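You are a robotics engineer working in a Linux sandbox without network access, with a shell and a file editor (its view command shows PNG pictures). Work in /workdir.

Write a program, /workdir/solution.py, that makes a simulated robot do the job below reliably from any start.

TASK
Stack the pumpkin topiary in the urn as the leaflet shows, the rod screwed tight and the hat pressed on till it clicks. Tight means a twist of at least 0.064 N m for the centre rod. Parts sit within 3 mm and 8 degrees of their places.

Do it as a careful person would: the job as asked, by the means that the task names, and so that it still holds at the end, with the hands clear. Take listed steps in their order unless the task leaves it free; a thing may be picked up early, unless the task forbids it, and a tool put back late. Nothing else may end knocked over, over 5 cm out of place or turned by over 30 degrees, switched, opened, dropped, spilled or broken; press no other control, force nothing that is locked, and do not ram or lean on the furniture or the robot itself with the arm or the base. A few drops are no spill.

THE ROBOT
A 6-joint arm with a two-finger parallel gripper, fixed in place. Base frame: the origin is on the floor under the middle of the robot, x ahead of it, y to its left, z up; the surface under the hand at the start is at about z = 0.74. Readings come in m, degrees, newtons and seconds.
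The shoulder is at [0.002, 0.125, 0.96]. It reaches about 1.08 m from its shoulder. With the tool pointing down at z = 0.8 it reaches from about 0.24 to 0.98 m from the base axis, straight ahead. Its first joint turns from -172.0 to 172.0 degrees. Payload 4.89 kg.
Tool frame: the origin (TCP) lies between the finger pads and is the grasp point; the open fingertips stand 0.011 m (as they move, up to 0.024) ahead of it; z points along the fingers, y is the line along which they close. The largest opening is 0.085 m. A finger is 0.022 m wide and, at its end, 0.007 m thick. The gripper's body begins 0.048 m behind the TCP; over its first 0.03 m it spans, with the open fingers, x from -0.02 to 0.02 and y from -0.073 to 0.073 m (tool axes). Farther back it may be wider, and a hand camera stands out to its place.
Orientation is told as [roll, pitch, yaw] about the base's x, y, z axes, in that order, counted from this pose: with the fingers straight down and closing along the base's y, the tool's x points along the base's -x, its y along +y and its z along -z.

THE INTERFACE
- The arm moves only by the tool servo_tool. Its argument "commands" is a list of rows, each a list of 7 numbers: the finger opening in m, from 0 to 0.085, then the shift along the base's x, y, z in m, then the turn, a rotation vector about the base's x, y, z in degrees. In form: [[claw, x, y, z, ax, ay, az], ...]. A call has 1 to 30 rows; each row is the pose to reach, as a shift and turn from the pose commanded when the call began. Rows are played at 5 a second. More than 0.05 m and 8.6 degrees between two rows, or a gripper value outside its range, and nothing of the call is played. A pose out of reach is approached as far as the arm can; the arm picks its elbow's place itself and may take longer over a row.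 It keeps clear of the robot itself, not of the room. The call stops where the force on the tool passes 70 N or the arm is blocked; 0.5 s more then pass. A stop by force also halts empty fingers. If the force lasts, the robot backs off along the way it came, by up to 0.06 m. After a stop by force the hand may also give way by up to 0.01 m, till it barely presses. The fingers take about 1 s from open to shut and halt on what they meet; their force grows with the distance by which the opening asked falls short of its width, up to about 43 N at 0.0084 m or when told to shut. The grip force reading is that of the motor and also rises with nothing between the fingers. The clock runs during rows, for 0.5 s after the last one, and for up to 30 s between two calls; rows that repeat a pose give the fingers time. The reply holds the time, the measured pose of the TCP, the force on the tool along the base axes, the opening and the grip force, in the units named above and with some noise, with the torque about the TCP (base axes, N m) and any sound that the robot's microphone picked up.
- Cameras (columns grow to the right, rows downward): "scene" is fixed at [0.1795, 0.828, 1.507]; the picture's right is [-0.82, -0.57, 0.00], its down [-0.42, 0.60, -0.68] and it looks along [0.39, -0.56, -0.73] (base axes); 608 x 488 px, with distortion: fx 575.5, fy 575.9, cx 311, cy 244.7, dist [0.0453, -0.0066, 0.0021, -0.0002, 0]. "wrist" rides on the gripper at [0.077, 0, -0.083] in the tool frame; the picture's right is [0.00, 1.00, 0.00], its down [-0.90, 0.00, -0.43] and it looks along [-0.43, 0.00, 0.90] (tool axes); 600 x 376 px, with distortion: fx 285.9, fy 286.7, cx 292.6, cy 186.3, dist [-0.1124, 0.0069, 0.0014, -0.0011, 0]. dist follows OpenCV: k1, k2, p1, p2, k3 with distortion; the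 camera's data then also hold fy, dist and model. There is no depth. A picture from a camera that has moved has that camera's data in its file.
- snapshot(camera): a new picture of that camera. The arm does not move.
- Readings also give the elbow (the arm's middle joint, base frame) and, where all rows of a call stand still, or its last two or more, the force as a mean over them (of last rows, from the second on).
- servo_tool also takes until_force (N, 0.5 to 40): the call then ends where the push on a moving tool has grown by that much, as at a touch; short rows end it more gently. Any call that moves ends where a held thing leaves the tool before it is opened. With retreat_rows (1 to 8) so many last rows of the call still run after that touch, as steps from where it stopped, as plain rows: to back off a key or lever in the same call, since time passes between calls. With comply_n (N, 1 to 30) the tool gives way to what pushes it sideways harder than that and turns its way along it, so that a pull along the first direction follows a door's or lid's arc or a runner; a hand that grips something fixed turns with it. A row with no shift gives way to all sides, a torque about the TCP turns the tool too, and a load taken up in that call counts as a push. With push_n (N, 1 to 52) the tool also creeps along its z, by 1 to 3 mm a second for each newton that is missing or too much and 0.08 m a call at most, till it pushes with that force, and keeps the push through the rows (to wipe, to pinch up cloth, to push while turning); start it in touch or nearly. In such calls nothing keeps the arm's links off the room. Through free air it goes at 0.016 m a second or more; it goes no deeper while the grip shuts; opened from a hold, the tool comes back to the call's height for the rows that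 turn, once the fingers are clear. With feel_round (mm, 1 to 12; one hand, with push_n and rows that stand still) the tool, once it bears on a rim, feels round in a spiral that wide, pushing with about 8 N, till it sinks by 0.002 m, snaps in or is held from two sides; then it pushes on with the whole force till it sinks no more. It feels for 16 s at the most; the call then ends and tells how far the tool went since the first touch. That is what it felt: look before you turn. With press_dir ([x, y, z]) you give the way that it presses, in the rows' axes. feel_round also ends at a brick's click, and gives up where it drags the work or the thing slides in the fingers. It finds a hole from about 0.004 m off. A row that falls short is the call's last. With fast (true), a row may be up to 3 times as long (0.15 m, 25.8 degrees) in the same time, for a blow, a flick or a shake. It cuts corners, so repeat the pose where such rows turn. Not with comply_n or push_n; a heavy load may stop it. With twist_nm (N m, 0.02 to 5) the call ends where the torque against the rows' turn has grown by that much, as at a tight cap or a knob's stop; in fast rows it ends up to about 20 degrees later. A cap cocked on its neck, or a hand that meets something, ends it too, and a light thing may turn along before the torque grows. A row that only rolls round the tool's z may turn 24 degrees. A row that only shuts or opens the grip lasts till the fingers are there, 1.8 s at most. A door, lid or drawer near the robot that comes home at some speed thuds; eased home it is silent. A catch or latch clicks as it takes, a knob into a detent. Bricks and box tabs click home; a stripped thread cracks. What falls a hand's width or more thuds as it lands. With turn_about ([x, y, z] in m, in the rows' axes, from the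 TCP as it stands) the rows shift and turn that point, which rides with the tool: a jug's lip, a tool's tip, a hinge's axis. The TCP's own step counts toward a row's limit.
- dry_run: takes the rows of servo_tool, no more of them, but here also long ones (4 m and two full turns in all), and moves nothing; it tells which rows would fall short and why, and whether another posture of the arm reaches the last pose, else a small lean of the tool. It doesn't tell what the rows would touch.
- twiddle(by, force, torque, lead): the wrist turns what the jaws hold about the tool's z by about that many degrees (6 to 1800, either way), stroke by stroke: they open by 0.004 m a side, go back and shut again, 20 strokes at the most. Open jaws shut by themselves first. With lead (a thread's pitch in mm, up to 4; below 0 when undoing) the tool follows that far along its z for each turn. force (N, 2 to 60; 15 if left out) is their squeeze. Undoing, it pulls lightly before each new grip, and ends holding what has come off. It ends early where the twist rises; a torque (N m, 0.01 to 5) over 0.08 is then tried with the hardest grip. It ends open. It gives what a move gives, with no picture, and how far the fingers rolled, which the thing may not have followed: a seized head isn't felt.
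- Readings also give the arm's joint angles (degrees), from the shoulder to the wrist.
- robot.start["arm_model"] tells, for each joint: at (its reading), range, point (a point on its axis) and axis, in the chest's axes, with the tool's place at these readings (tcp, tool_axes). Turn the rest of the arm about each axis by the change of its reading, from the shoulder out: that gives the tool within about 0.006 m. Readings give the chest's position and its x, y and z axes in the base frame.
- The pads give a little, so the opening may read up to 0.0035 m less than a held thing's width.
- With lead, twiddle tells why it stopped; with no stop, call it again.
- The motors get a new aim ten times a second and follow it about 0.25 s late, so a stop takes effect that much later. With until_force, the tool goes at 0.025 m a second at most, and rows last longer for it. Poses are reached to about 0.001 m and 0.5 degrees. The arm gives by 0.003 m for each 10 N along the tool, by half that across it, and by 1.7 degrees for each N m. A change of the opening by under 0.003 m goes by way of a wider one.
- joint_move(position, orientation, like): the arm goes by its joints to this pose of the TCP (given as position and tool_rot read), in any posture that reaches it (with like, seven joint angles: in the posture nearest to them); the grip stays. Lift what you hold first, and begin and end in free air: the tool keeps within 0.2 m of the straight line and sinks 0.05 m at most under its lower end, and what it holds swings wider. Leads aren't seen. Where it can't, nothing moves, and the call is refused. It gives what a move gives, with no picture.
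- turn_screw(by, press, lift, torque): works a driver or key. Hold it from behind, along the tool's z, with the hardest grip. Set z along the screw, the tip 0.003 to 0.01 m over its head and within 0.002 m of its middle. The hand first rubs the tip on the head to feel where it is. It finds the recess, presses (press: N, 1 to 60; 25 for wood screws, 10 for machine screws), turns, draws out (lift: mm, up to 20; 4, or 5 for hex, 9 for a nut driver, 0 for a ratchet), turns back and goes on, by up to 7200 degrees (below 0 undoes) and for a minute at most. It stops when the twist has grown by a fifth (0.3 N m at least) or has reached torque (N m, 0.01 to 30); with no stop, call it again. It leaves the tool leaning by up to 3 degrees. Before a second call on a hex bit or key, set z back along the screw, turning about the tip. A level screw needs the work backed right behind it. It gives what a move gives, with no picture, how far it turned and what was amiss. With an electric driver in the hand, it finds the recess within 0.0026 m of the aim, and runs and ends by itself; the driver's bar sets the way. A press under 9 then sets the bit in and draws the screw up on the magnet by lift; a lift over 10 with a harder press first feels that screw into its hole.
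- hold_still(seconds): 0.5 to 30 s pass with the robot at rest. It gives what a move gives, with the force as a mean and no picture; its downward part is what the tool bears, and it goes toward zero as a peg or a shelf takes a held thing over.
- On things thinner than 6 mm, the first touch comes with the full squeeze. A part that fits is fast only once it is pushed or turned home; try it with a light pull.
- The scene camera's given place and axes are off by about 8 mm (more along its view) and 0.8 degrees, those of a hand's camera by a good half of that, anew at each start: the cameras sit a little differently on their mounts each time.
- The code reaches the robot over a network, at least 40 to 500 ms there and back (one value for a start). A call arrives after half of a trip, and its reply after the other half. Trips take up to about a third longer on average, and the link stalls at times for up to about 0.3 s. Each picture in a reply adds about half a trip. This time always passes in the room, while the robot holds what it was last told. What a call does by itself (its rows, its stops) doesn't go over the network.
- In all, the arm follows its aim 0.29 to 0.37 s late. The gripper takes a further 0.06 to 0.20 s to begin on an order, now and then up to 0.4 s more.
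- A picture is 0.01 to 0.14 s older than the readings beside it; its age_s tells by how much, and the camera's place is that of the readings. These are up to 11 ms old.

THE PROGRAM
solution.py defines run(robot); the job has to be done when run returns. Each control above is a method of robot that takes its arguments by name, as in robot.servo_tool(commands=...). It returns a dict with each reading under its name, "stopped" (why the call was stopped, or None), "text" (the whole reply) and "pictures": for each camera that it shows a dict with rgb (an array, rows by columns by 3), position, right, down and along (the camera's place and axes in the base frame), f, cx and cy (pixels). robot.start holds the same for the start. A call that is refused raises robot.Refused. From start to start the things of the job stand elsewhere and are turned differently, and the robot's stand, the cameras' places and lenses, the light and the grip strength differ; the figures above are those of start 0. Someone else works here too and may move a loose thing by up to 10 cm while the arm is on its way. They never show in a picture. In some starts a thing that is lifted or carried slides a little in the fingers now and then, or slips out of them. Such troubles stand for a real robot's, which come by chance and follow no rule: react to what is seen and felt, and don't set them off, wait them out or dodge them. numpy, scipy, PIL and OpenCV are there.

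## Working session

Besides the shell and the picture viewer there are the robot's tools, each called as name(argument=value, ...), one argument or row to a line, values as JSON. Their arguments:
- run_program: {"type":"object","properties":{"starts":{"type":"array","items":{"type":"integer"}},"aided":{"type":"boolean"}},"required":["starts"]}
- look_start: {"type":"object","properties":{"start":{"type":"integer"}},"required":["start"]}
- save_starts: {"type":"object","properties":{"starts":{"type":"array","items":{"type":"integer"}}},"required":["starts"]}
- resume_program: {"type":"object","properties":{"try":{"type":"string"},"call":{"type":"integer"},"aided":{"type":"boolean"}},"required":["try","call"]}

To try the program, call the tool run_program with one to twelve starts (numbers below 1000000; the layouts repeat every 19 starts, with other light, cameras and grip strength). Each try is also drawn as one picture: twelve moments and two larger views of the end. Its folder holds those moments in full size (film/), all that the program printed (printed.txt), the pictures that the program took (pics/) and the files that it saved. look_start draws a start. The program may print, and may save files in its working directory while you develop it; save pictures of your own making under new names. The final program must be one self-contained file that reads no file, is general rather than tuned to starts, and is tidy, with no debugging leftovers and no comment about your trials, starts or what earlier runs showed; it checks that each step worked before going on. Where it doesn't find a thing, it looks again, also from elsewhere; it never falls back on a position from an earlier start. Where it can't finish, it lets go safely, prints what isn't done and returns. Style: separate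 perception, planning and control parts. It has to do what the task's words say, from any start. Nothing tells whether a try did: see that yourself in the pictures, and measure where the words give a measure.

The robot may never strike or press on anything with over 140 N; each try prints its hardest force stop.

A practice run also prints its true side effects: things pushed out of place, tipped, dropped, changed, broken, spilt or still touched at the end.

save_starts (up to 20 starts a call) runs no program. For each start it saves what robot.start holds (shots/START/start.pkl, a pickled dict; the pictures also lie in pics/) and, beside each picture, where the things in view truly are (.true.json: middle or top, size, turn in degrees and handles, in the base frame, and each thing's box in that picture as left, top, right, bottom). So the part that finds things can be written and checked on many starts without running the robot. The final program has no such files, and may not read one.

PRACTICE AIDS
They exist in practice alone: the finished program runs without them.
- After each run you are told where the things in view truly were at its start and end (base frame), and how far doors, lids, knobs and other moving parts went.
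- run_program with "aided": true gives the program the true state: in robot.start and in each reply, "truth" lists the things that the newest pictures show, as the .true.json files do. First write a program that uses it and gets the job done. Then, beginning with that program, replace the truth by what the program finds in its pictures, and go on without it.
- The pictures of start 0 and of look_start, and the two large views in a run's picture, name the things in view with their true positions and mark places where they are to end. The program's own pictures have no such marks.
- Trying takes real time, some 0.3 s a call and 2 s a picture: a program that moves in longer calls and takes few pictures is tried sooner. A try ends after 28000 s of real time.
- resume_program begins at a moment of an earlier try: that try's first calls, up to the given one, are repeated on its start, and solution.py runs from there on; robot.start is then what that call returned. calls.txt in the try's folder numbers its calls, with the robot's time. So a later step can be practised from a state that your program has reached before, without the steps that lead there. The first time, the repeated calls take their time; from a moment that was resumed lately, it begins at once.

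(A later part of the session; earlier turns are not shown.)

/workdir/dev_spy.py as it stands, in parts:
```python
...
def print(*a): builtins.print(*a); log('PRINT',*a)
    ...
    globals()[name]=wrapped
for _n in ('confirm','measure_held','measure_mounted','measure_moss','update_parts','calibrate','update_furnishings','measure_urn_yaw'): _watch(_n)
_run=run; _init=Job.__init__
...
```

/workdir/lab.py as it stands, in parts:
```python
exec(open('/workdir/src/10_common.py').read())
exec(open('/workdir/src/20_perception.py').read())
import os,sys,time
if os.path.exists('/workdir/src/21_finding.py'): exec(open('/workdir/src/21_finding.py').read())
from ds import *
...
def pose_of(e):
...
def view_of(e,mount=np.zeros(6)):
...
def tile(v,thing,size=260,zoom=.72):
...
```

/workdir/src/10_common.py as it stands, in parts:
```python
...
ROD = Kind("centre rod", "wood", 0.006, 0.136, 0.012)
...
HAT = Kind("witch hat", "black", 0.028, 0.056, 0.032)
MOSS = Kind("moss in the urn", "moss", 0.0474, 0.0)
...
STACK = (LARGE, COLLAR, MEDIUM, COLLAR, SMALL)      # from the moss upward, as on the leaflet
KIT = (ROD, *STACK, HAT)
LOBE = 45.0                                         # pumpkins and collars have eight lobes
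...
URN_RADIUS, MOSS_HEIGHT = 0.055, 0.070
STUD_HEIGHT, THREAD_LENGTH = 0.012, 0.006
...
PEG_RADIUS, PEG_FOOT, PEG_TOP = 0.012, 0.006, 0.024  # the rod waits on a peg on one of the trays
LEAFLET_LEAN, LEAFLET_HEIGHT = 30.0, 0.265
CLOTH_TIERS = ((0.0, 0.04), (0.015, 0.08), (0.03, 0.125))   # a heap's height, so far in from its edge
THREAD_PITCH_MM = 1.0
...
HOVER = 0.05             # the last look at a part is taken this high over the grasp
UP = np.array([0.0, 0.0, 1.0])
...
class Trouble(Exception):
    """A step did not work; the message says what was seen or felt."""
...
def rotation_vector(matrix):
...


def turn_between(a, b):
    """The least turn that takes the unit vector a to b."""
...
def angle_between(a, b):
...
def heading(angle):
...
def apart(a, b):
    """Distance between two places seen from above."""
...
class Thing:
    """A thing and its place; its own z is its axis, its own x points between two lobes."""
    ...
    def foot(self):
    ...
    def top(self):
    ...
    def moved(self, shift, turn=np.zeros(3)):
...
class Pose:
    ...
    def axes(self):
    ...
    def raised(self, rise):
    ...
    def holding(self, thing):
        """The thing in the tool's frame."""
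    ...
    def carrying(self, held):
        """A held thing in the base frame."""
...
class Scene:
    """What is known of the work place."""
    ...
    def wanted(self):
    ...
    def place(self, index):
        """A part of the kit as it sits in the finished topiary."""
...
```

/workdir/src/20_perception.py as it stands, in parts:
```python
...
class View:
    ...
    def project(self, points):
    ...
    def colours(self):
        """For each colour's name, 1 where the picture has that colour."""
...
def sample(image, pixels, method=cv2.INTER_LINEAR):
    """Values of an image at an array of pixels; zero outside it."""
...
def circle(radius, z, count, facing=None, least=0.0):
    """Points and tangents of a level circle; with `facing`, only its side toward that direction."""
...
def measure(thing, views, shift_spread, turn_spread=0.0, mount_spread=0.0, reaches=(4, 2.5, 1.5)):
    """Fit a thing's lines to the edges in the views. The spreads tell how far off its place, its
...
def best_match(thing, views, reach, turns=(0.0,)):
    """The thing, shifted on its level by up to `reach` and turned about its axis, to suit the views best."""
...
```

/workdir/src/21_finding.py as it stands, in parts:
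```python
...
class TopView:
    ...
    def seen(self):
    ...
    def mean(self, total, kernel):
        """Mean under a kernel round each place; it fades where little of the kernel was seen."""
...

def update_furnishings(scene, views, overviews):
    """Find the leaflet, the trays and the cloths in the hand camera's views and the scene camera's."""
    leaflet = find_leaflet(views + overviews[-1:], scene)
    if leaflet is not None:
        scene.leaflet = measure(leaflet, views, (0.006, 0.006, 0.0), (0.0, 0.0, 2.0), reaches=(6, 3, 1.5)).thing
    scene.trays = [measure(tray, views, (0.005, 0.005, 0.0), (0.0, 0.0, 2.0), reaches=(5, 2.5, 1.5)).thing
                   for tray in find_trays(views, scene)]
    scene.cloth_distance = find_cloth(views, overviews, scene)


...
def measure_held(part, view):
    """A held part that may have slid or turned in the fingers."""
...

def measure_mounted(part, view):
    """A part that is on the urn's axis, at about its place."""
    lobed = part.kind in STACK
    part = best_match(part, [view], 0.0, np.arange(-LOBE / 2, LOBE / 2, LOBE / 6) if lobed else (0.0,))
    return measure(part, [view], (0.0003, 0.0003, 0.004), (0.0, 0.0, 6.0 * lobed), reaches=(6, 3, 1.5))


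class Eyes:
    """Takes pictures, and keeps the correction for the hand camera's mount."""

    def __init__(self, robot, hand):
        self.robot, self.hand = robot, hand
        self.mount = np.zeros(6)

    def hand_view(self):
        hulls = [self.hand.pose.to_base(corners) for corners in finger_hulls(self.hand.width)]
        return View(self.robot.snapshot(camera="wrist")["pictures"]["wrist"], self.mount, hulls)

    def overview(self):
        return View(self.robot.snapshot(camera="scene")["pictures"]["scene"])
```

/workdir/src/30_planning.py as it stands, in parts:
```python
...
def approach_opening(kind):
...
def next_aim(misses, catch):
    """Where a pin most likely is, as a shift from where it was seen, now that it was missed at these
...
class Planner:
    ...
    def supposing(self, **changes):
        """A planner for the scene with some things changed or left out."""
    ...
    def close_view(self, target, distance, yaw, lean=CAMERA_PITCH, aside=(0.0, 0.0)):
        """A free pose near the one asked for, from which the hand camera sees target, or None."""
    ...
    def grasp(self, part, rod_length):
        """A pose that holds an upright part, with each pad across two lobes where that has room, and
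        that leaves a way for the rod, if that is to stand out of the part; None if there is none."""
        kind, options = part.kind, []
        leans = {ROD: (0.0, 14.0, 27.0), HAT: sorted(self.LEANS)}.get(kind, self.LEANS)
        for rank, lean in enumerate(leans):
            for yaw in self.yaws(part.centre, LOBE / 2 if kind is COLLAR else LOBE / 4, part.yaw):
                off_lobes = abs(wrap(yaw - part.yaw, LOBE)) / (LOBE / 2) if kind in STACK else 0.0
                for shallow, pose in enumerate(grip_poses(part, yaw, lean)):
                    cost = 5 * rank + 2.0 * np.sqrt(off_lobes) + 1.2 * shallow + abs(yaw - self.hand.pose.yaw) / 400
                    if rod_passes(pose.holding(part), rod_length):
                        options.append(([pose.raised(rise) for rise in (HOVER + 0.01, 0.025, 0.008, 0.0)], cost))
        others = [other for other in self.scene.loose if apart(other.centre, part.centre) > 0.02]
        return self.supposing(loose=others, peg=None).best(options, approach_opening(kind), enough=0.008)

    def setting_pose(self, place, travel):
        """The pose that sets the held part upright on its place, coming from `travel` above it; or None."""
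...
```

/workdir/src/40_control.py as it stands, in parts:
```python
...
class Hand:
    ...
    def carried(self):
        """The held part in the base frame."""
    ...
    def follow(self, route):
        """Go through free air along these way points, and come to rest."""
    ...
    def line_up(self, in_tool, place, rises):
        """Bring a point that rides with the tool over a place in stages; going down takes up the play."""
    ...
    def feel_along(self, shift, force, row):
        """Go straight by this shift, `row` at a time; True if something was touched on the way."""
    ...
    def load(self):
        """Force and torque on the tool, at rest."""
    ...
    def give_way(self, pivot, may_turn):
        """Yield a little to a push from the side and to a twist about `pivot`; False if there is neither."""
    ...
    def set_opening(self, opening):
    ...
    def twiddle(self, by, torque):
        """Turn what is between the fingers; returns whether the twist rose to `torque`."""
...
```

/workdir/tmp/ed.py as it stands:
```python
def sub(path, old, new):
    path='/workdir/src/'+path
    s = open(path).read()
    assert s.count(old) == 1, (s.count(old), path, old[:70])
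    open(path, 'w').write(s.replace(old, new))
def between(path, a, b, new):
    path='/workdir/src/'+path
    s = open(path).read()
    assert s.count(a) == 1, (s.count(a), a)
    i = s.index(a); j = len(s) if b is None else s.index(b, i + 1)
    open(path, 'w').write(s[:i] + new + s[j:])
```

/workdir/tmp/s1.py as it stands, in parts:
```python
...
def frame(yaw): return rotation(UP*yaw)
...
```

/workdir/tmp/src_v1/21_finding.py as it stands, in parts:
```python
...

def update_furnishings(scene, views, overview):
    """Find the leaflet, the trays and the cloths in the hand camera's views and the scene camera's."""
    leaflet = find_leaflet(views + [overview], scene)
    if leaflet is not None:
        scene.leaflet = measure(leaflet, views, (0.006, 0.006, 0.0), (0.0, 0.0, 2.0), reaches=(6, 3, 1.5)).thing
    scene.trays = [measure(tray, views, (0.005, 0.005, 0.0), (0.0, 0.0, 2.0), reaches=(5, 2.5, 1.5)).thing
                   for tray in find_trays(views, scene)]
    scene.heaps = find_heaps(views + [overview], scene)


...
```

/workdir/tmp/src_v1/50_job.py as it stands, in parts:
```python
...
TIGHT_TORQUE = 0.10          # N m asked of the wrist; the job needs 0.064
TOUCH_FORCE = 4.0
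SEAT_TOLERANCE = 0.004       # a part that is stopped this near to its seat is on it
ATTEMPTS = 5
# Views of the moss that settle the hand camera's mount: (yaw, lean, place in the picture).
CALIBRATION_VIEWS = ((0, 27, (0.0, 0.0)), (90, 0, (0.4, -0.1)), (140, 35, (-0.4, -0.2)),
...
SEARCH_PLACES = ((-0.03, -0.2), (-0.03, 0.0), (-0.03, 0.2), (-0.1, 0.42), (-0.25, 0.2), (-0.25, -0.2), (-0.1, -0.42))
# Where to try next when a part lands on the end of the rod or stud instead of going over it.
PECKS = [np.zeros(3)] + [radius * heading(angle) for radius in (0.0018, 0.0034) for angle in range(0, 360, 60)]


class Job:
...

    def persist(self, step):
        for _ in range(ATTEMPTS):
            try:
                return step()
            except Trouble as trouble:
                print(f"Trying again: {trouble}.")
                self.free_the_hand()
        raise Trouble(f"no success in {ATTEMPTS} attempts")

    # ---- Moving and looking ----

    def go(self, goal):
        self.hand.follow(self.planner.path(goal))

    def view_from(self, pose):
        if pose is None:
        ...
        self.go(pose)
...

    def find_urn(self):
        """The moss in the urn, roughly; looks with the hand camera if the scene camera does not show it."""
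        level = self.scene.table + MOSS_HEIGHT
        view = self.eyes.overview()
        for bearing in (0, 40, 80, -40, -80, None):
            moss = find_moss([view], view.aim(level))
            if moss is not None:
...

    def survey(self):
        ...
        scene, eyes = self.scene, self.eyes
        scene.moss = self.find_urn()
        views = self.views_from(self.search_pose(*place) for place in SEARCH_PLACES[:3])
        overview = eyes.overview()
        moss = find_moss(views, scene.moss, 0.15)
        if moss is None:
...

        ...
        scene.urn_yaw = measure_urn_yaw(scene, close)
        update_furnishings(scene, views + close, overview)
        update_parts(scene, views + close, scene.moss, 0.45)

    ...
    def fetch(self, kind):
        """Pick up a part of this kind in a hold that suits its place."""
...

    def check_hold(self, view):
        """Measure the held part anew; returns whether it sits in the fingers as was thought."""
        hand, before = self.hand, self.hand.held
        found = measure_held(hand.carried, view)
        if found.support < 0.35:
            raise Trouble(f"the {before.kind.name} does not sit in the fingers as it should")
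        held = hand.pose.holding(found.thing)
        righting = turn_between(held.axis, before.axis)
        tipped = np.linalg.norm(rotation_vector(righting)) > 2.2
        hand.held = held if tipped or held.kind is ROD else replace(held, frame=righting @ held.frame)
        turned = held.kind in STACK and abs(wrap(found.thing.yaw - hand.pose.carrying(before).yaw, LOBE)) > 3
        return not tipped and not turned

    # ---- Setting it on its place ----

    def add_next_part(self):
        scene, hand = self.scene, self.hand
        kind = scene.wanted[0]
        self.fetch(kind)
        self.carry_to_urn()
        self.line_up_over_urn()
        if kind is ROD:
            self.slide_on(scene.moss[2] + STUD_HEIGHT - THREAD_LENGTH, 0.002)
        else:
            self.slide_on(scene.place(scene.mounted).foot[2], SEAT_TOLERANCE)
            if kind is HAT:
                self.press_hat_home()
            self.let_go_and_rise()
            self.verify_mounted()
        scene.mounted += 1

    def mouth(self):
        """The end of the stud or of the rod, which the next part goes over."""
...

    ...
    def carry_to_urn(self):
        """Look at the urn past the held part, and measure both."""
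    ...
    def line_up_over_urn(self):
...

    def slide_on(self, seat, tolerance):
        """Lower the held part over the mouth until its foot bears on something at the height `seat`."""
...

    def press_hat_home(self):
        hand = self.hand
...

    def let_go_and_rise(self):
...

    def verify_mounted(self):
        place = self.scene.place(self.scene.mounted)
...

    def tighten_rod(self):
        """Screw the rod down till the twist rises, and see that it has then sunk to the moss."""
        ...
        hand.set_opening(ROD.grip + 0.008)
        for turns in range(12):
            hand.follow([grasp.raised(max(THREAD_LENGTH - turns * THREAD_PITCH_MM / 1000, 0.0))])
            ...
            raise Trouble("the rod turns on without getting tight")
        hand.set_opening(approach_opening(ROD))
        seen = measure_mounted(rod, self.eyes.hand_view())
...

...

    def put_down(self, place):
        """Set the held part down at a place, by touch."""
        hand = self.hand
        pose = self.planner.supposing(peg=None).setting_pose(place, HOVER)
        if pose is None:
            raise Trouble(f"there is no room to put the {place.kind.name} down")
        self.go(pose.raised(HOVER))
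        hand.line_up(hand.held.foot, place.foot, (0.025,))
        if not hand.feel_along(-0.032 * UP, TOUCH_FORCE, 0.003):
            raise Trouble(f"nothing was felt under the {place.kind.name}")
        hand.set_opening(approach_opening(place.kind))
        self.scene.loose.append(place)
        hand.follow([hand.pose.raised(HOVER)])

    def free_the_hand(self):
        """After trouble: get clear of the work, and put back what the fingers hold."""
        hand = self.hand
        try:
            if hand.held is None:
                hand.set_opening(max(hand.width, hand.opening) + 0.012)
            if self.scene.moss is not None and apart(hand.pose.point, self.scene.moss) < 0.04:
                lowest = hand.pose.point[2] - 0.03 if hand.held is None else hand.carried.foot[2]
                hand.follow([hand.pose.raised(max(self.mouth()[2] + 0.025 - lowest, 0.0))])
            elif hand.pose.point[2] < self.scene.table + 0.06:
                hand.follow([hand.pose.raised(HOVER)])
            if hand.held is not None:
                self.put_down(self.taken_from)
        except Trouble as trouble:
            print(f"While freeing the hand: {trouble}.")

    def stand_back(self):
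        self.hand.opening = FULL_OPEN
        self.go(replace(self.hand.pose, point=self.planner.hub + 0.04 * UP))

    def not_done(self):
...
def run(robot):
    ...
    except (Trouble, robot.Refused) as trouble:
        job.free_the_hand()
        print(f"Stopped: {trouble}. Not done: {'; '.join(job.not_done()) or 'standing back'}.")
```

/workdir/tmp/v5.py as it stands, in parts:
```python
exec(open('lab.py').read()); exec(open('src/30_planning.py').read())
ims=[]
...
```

View /workdir/tmp/v5.png

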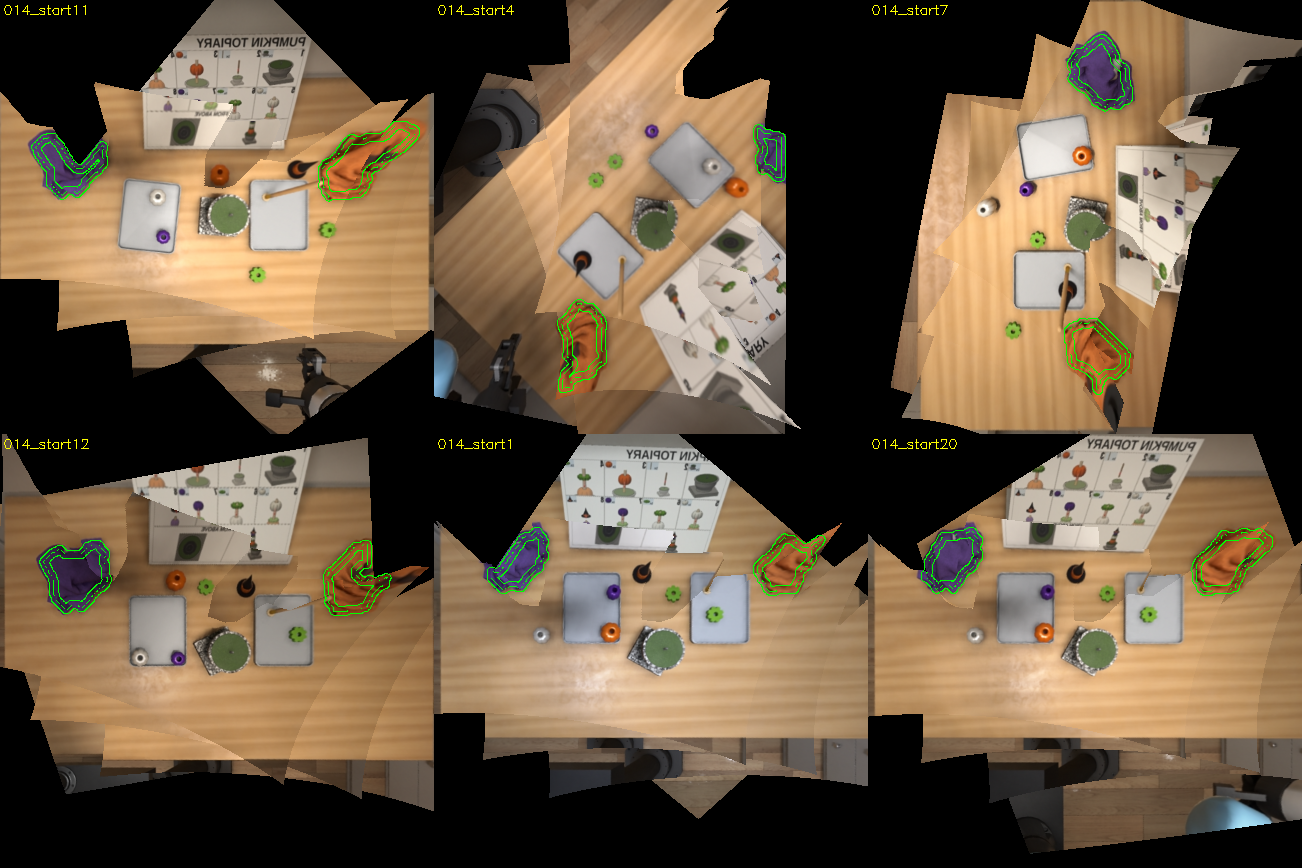

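```bash
cd /workdir && python3 - <<'EOF'
exec(open('/workdir/tmp/ed.py').read())
sub('10_common.py', "((0.0, 0.04), (0.015, 0.08), (0.03, 0.125))   # a heap's height, so far in from its edge", "((0.01, 0.03), (0.025, 0.07), (0.04, 0.115))   # a heap's height, so far in from its edge")
sub('30_planning.py', "HAT: sorted(self.LEANS)}", "HAT: np.arange(0.0, 43.0, 7.0)}")
sub('21_finding.py', '''def measure_mounted(''', '''def revised_hold(expected, seen):
    """A held part stays where the fingers took it, unless the picture clearly shows that it slid or tipped."""
    shift = seen.foot - expected.foot
    if np.hypot(*shift[:2]) > 0.002 or abs(shift[2]) > 0.0035 or angle_between(seen.axis, expected.axis) > 2.5:
        return seen
    return replace(expected, frame=turn_between(seen.axis, expected.axis) @ seen.frame)


def measure_mounted(''')
sub('50_job.py', '''# Where to try next when a part lands on the end of the rod or stud instead of going over it.
PECKS = [np.zeros(3)] + [radius * heading(angle) for radius in (0.0018, 0.0034) for angle in range(0, 360, 60)]
''', '')
sub('50_job.py', "ATTEMPTS = 5\n", "ATTEMPTS = 6\nPECKS = 16                   # tries to get a part over the end of the rod or the stud\n")
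between('50_job.py', "    def persist(", "    # ---- Moving and looking", '''    def persist(self, step):
        """Do a step, trying again after trouble; every other time a held part is put back first."""
        for attempt in range(ATTEMPTS):
            try:
                return step()
            except Trouble as trouble:
                print(f"Trying again: {trouble}.")
                self.get_clear(put_back=attempt % 2 == 1)
        raise Trouble(f"no success in {ATTEMPTS} attempts")

''')
sub('50_job.py', '''        scene.moss = self.find_urn()
''', '''        overviews = [eyes.overview()]
        scene.moss = self.find_urn(overviews[0])
''')
sub('50_job.py', "        overview = eyes.overview()\n", "        overviews.append(eyes.overview())\n")
sub('50_job.py', "update_furnishings(scene, views, overview)", "update_furnishings(scene, views, overviews)")
sub('50_job.py', "update_furnishings(scene, views + close, overview)", "update_furnishings(scene, views + close, overviews)")
sub('50_job.py', "    def find_urn(self):", "    def find_urn(self, view):")
sub('50_job.py', "        view = self.eyes.overview()\n        for bearing", "        for bearing")
between('50_job.py', "    def check_hold(", "    def mouth(self)", '''    def check_hold(self, view):
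        """Measure the held part anew; returns whether it sits in the fingers as was thought."""
        hand, expected = self.hand, self.hand.carried
        found = measure_held(expected, view)
        if found.support < 0.4:
            raise Trouble(f"the {expected.kind.name} does not sit in the fingers as it should")
        part = revised_hold(expected, found.thing)
        hand.held = hand.pose.holding(part)
        return np.linalg.norm(rotation_vector(part.frame @ expected.frame.T)) < 2.5

    # ---- Setting it on its place ----

    def add_next_part(self):
        scene, hand = self.scene, self.hand
        kind = scene.wanted[0]
        if hand.held is None:
            self.fetch(kind)
        self.carry_to_urn()
        self.line_up_over_urn()
        if kind is ROD:
            self.feel_for_foot()
            self.slide_on(self.mouth(), self.mouth()[2] - THREAD_LENGTH)
        else:
            self.slide_on(self.mouth(), scene.place(scene.mounted).foot[2])
            if kind is HAT:
                self.press_hat_home()
            self.let_go_and_rise()
            self.verify_mounted()
        scene.mounted += 1

''')
between('50_job.py', "    def slide_on(", "    def press_hat_home", '''    def feel_for_foot(self):
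        """Touch the moss with the held rod, which tells how far its foot stands out of the fingers."""
        hand, moss = self.hand, self.scene.moss
        hand.line_up(hand.held.foot, moss + 0.016 * heading(hand.pose.yaw + 90), (0.03,))
        if not (hand.feel_along(-0.022 * UP, TOUCH_FORCE, 0.004) or hand.feel_along(-0.018 * UP, TOUCH_FORCE, 0.0015)):
            raise Trouble("the moss is not felt under the rod")
        hand.held = hand.pose.holding(hand.carried.moved((moss[2] - hand.carried.foot[2]) * UP))
        hand.follow([hand.pose.raised(STUD_HEIGHT + 0.01)])

    def find_mouth(self, mouth):
        """Get the held part's foot over the end of a pin; where it lands on that end, try beside it."""
        hand, misses = self.hand, []
        catch = 0.0011 if hand.held.kind is ROD else 0.0022
        hand.line_up(hand.held.foot, mouth, (0.012, 0.007))
        for _ in range(PECKS):
            hand.line_up(hand.held.foot, mouth + next_aim(misses, catch), (0.0035,))
            for _ in range(3):
                hand.feel_along((mouth[2] - 0.005 - hand.carried.foot[2]) * UP, TOUCH_FORCE, 0.0015)
                if hand.carried.foot[2] < mouth[2] - 0.0035:
                    return
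                misses.append(hand.carried.foot - mouth)
                if not hand.give_way(hand.carried.foot, may_turn=False):
                    break
            hand.follow([hand.pose.raised(0.005)])
        raise Trouble(f"the {hand.held.kind.name} does not go over the end of its pin")

    def slide_on(self, mouth, seat):
        """Lower the held part over the end of a pin until its foot bears on something at the height `seat`."""
        hand = self.hand
        kind, hand.heard = hand.held.kind, ""
        tolerance = 0.003 if kind is ROD else SEAT_TOLERANCE
        self.find_mouth(mouth)
        for _ in range(12):
            left = hand.carried.foot[2] - seat
            touched = (left > 0.012 and hand.feel_along((0.008 - left) * UP, TOUCH_FORCE, 0.005)
                       or hand.feel_along((seat - tolerance - 0.002 - hand.carried.foot[2]) * UP, TOUCH_FORCE, 0.0015))
            above = hand.carried.foot[2] - seat
            if touched and abs(above) < tolerance:
                return
            if above < 0:
                raise Trouble(f"the {kind.name} found nothing to sit on")
            hand.give_way(hand.carried.centre if kind in STACK else hand.carried.foot, may_turn=kind is not ROD)
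        raise Trouble(f"the {kind.name} sticks before it is on its place")

''')
between('50_job.py', "        for turns in range(12):", "        hand.set_opening(approach_opening(ROD))", '''        turns = stops = 0
        while stops < 2:
            if turns > 12:
                raise Trouble("the rod turns on without getting tight")
            hand.follow([grasp.raised(max(THREAD_LENGTH - turns * THREAD_PITCH_MM / 1000, 0.0))])
            stops = stops + 1 if hand.twiddle(360, TIGHT_TORQUE) else 0
            turns += 1
''')
between('50_job.py', "    def put_down(", "    def stand_back", '''    def put_down(self, place):
        """Set the held part down at a place, by touch; the rod goes on its peg."""
        hand = self.hand
        pose = self.planner.supposing(peg=None).setting_pose(place, HOVER)
        if pose is None:
            raise Trouble(f"there is no room to put the {place.kind.name} down")
        self.go(pose.raised(HOVER))
        if place.kind is ROD:
            self.slide_on(place.foot + (PEG_TOP - PEG_FOOT) * UP, place.foot[2])
        else:
            hand.line_up(hand.held.foot, place.foot, (0.025,))
            if not hand.feel_along(-0.032 * UP, TOUCH_FORCE, 0.003):
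                raise Trouble(f"nothing was felt under the {place.kind.name}")
        hand.set_opening(approach_opening(place.kind))
        self.scene.loose.append(place)
        hand.follow([hand.pose.raised(HOVER)])

    def get_clear(self, put_back):
        """After trouble: rise clear of the work, and perhaps put back what the fingers hold."""
        hand = self.hand
        try:
            if hand.held is None:
                hand.set_opening(max(hand.width, hand.opening) + 0.012)
            lowest = hand.pose.point - 0.03 * UP if hand.held is None else hand.carried.foot
            at_urn = self.scene.moss is not None and apart(lowest, self.scene.moss) < URN_RADIUS
            clear = self.scene.place(0).top[2] + 0.025 if at_urn and self.scene.mounted else self.scene.table + 0.1
            if lowest[2] < clear:
                hand.feel_along((clear - lowest[2]) * UP, 2 * TOUCH_FORCE, 0.005)
            if put_back and hand.held is not None:
                self.put_down(self.taken_from)
        except Trouble as trouble:
            print(f"While getting clear: {trouble}.")

''')
sub('50_job.py', "        job.free_the_hand()\n", "        job.get_clear(put_back=True)\n")
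EOF
cat > tmp/v6.py <<'EOF'
exec(open('lab.py').read())
KN={k.name:k for k in KIT}
R={}
for run in sorted(glob.glob('runs/014*')):
    L=load(run[5:])
    for e in L:
        if e['cam']!='wrist' or e['moss'] is None: continue
        v=view_of(e,e['mount']); sc=Scene(moss=e['moss'])
        if 'verify' in e['tag'] or 'tighten' in e['tag']:
            i=e['mounted'] if 'verify' in e['tag'] else 0
            m=measure_mounted(sc.place(i),v); R.setdefault(('pos',i),[]).append((m.support,m.visible,1e3*(m.thing.centre[2]-sc.place(i).centre[2])))
            if i<6: m=measure_mounted(sc.place(i+1),v); R.setdefault(('neg',i+1),[]).append((m.support,m.visible,1e3*(m.thing.centre[2]-sc.place(i+1).centre[2])))
        if e['held'] is not None:
            p=pose_of(e).carrying(Thing(KN[e['held'][0]],*e['held'][1:])); m=measure_held(p,v); R.setdefault(('held',p.kind.name),[]).append((m.support,m.visible,0))
            m=measure_held(p.moved(pose_of(e).axes@np.array([.018,0,.004])),v); R.setdefault(('heldneg',p.kind.name),[]).append((m.support,m.visible,0))
for k in sorted(R): a=np.array(R[k]); print(k,len(a),'min',a.min(0).round(2),'med',np.median(a,0).round(2),'max',a.max(0).round(2))
EOF
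python3 tmp/v6.py
```

```text
('held', 'centre rod') 24 min [0.92 0.6  0.  ] med [0.98 0.66 0.  ] max [1.  0.8 0. ]
('held', 'leaf collar') 47 min [0.89 0.9  0.  ] med [0.96 0.98 0.  ] max [1. 1. 0.]
('held', 'orange pumpkin') 23 min [0.88 0.8  0.  ] med [0.93 0.81 0.  ] max [0.98 0.91 0.  ]
('held', 'purple pumpkin') 22 min [0.79 0.79 0.  ] med [0.98 0.81 0.  ] max [1.  0.9 0. ]
('held', 'white pumpkin') 22 min [0.93 0.78 0.  ] med [0.96 0.81 0.  ] max [0.99 0.88 0.  ]
('held', 'witch hat') 21 min [0.72 0.7  0.  ] med [0.78 0.73 0.  ] max [0.86 0.76 0.  ]
('heldneg', 'centre rod') 24 min [0.39 0.71 0.  ] med [0.51 0.74 0.  ] max [0.66 0.8  0.  ]
('heldneg', 'leaf collar') 47 min [0.3  0.89 0.  ] med [0.49 0.95 0.  ] max [0.69 1.   0.  ]
('heldneg', 'orange pumpkin') 23 min [0.44 0.82 0.  ] med [0.54 0.89 0.  ] max [0.68 0.92 0.  ]
('heldneg', 'purple pumpkin') 22 min [0.43 0.81 0.  ] med [0.6  0.88 0.  ] max [0.7  0.95 0.  ]
('heldneg', 'white pumpkin') 22 min [0.29 0.8  0.  ] med [0.5  0.88 0.  ] max [0.56 0.92 0.  ]
('heldneg', 'witch hat') 21 min [0.49 0.8  0.  ] med [0.55 0.84 0.  ] max [0.72 0.96 0.  ]
('neg', 1) 11 min [0.24 1.   2.11] med [0.31 1.   3.21] max [0.39 1.   6.51]
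('neg', 2) 11 min [ 0.34  1.   -3.64] med [0.37 1.   1.09] max [0.44 1.   3.  ]
('neg', 3) 11 min [  0.39   1.   -12.93] med [ 0.44  1.   -9.17] max [ 0.67  1.   -3.62]
('neg', 4) 11 min [ 0.24  1.   -6.65] med [ 0.41  1.   -4.05] max [ 0.45  1.   -2.41]
('neg', 5) 11 min [ 0.41  1.   -4.18] med [0.51 1.   0.24] max [0.58 1.   4.74]
('neg', 6) 11 min [ 0.34  1.   -3.05] med [ 0.4   1.   -1.04] max [ 0.48  1.   10.48]
('pos', 0) 11 min [ 0.98  1.   -0.08] med [0.99 1.   0.14] max [1.  1.  0.5]
('pos', 1) 11 min [  0.58   1.   -15.8 ] med [  0.7    1.   -11.06] max [ 0.81  1.   -3.8 ]
('pos', 2) 11 min [ 0.75  1.   -6.2 ] med [ 0.88  1.   -4.56] max [ 0.93  1.   -3.2 ]
('pos', 3) 11 min [ 0.71  1.   -2.23] med [ 0.78  1.   -0.98] max [0.87 1.   1.34]
('pos', 4) 11 min [ 0.8   1.   -4.07] med [ 0.83  1.   -2.15] max [ 0.86  1.   -0.96]
('pos', 5) 11 min [ 0.84  1.   -9.55] med [ 0.89  1.   -6.77] max [ 0.93  1.   -4.66]
('pos', 6) 10 min [ 0.85  1.   -0.42] med [0.86 1.   0.17] max [0.87 1.   0.75]
```

```bash
cd /workdir && python3 - <<'EOF'
exec(open('/workdir/tmp/ed.py').read())
between('21_finding.py', "def measure_mounted(", "class Eyes", '''def measure_mounted(part, view):
    """A part that is on the urn's axis, at about its place."""
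    lobed = part.kind in STACK
    part = best_match(part, [view], 0.0, np.arange(-LOBE / 2, LOBE / 2, LOBE / 6) if lobed else (0.0,))
    return measure(part, [view], (0.0003, 0.0003, 0.004), (0.0, 0.0, 6.0 * lobed), reaches=(6, 3, 1.5))


def shows_on_stack(view, scene):
    """Whether the next part of the kit is in its place: it has its outline there, and covers the part below."""
    part = scene.place(scene.mounted)
    below = KIT[scene.mounted - 1] if scene.mounted > 1 else MOSS
    ring = np.vstack([circle(radius, 0.0, 36)[0] for radius in (0.011, 0.013, 0.015)])
    pixels = view.project(ring + (part.foot + 0.008 * UP if part.kind is HAT else part.top))
    uncovered = sample(view.colours[below.colour], pixels).mean()
    return uncovered < 0.3 and measure_mounted(part, view).support > 0.5


''')
sub('50_job.py', "found.support < 0.4:\n            raise Trouble(f\"the {expected", "found.support < 0.55:\n            raise Trouble(f\"the {expected")
EOF
cat > tmp/v6.py <<'EOF'
exec(open('lab.py').read())
R={}
def unc(view,scene):
    part = scene.place(scene.mounted)
    below = KIT[scene.mounted - 1] if scene.mounted > 1 else MOSS
    ring = np.vstack([circle(radius, 0.0, 36)[0] for radius in (0.011, 0.013, 0.015)])
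    pixels = view.project(ring + (part.foot + 0.008 * UP if part.kind is HAT else part.top))
    return sample(view.colours[below.colour], pixels).mean(), sample(view.colours[part.kind.colour], pixels).mean()
ims=[]
for run in sorted(glob.glob('runs/014*')):
    L=load(run[5:])
    for e in L:
        if e['cam']!='wrist' or e['moss'] is None: continue
        v=view_of(e,e['mount'])
        if 'verify' in e['tag'] or 'tighten' in e['tag']:
            i=e['mounted'] if 'verify' in e['tag'] else 0
            if i: R.setdefault(('pos',i),[]).append(unc(v,Scene(moss=e['moss'],mounted=i)))
            if i<6: R.setdefault(('neg',i+1),[]).append(unc(v,Scene(moss=e['moss'],mounted=i+1)))
            if run[-6:] in('start1','start4') and i: ims.append(tile(v,Scene(moss=e['moss']).place(i),220))
for k in sorted(R): a=np.array(R[k]); print(k,len(a),'min',a.min(0).round(2),'med',np.median(a,0).round(2),'max',a.max(0).round(2))
cv2.imwrite('tmp/v6.png',np.vstack([np.hstack(ims[:6]),np.hstack(ims[6:])]))
EOF
python3 tmp/v6.py
```

```text
('neg', 1) 11 min [0.64 0.  ] med [0.66 0.  ] max [0.68 0.01]
('neg', 2) 11 min [0.5 0. ] med [0.66 0.  ] max [0.79 0.  ]
('neg', 3) 11 min [0.6 0. ] med [0.75 0.  ] max [0.92 0.  ]
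('neg', 4) 11 min [0.34 0.  ] med [0.89 0.  ] max [0.93 0.  ]
('neg', 5) 11 min [0.86 0.  ] med [0.92 0.  ] max [0.96 0.  ]
('neg', 6) 11 min [0.94 0.  ] med [0.97 0.  ] max [1.   0.02]
('pos', 1) 11 min [0.   0.48] med [0.   0.65] max [0.   0.79]
('pos', 2) 11 min [0.   0.55] med [0.   0.75] max [0.   0.81]
('pos', 3) 11 min [0.   0.35] med [0.   0.84] max [0.   0.87]
('pos', 4) 11 min [0.   0.78] med [0.   0.91] max [0.   0.95]
('pos', 5) 11 min [0. 1.] med [0. 1.] max [0. 1.]
('pos', 6) 10 min [0.   0.56] med [0.   0.62] max [0.   0.72]
```

View /workdir/tmp/v6.png

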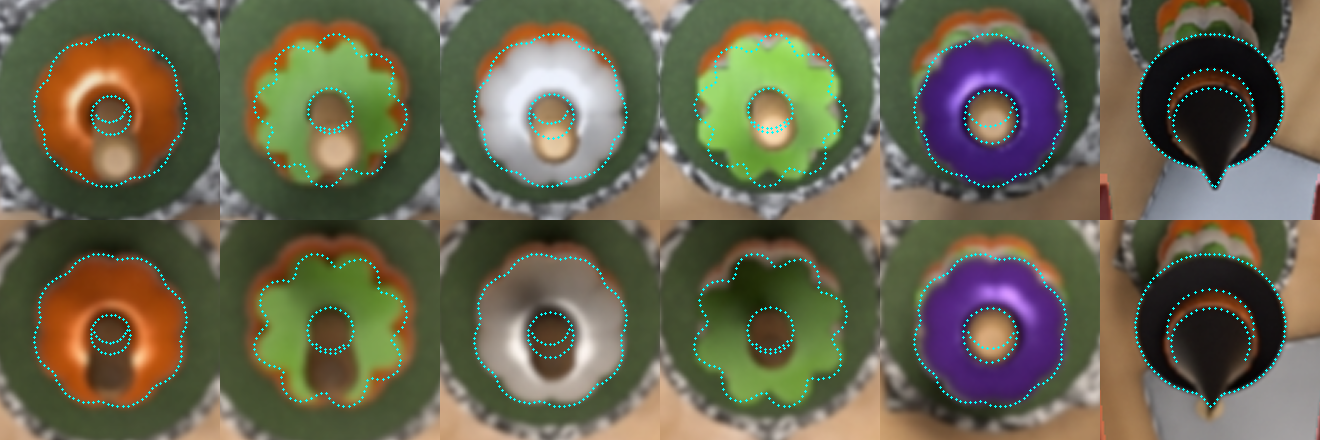

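```bash
cd /workdir && python3 - <<'EOF'
exec(open('/workdir/tmp/ed.py').read())
sub('21_finding.py', '''    uncovered = sample(view.colours[below.colour], pixels).mean()
    return uncovered < 0.3 and measure_mounted(part, view).support > 0.5
''', '''    own, beneath = (sample(view.colours[kind.colour], pixels).mean() for kind in (part.kind, below))
    return own > beneath and measure_mounted(part, view).support > 0.45
''')
between('50_job.py', "    def verify_mounted(", "    def tighten_rod", '''    def is_on_stack(self):
        """Whether the next part shows in its place, from where the hand is or else from straight above."""
        scene = self.scene
        over_urn = apart(self.hand.pose.point, scene.moss) < URN_RADIUS
        if over_urn and shows_on_stack(self.eyes.hand_view(), scene):
            return True
        pose = self.planner.close_view(scene.place(0).top, 0.17, self.hand.pose.yaw)
        return shows_on_stack(self.view_from(pose), scene)

''')
sub('50_job.py', "            self.verify_mounted()\n", '''            if not self.is_on_stack():
                raise Trouble(f"the {kind.name} is not to be seen on its place")
''')
s=open('/workdir/dev_spy.py').read().replace("'measure_urn_yaw')","'measure_urn_yaw','shows_on_stack')")
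open('/workdir/dev_spy.py','w').write(s)
EOF
./build.sh dev
```

```text
(no output)
```

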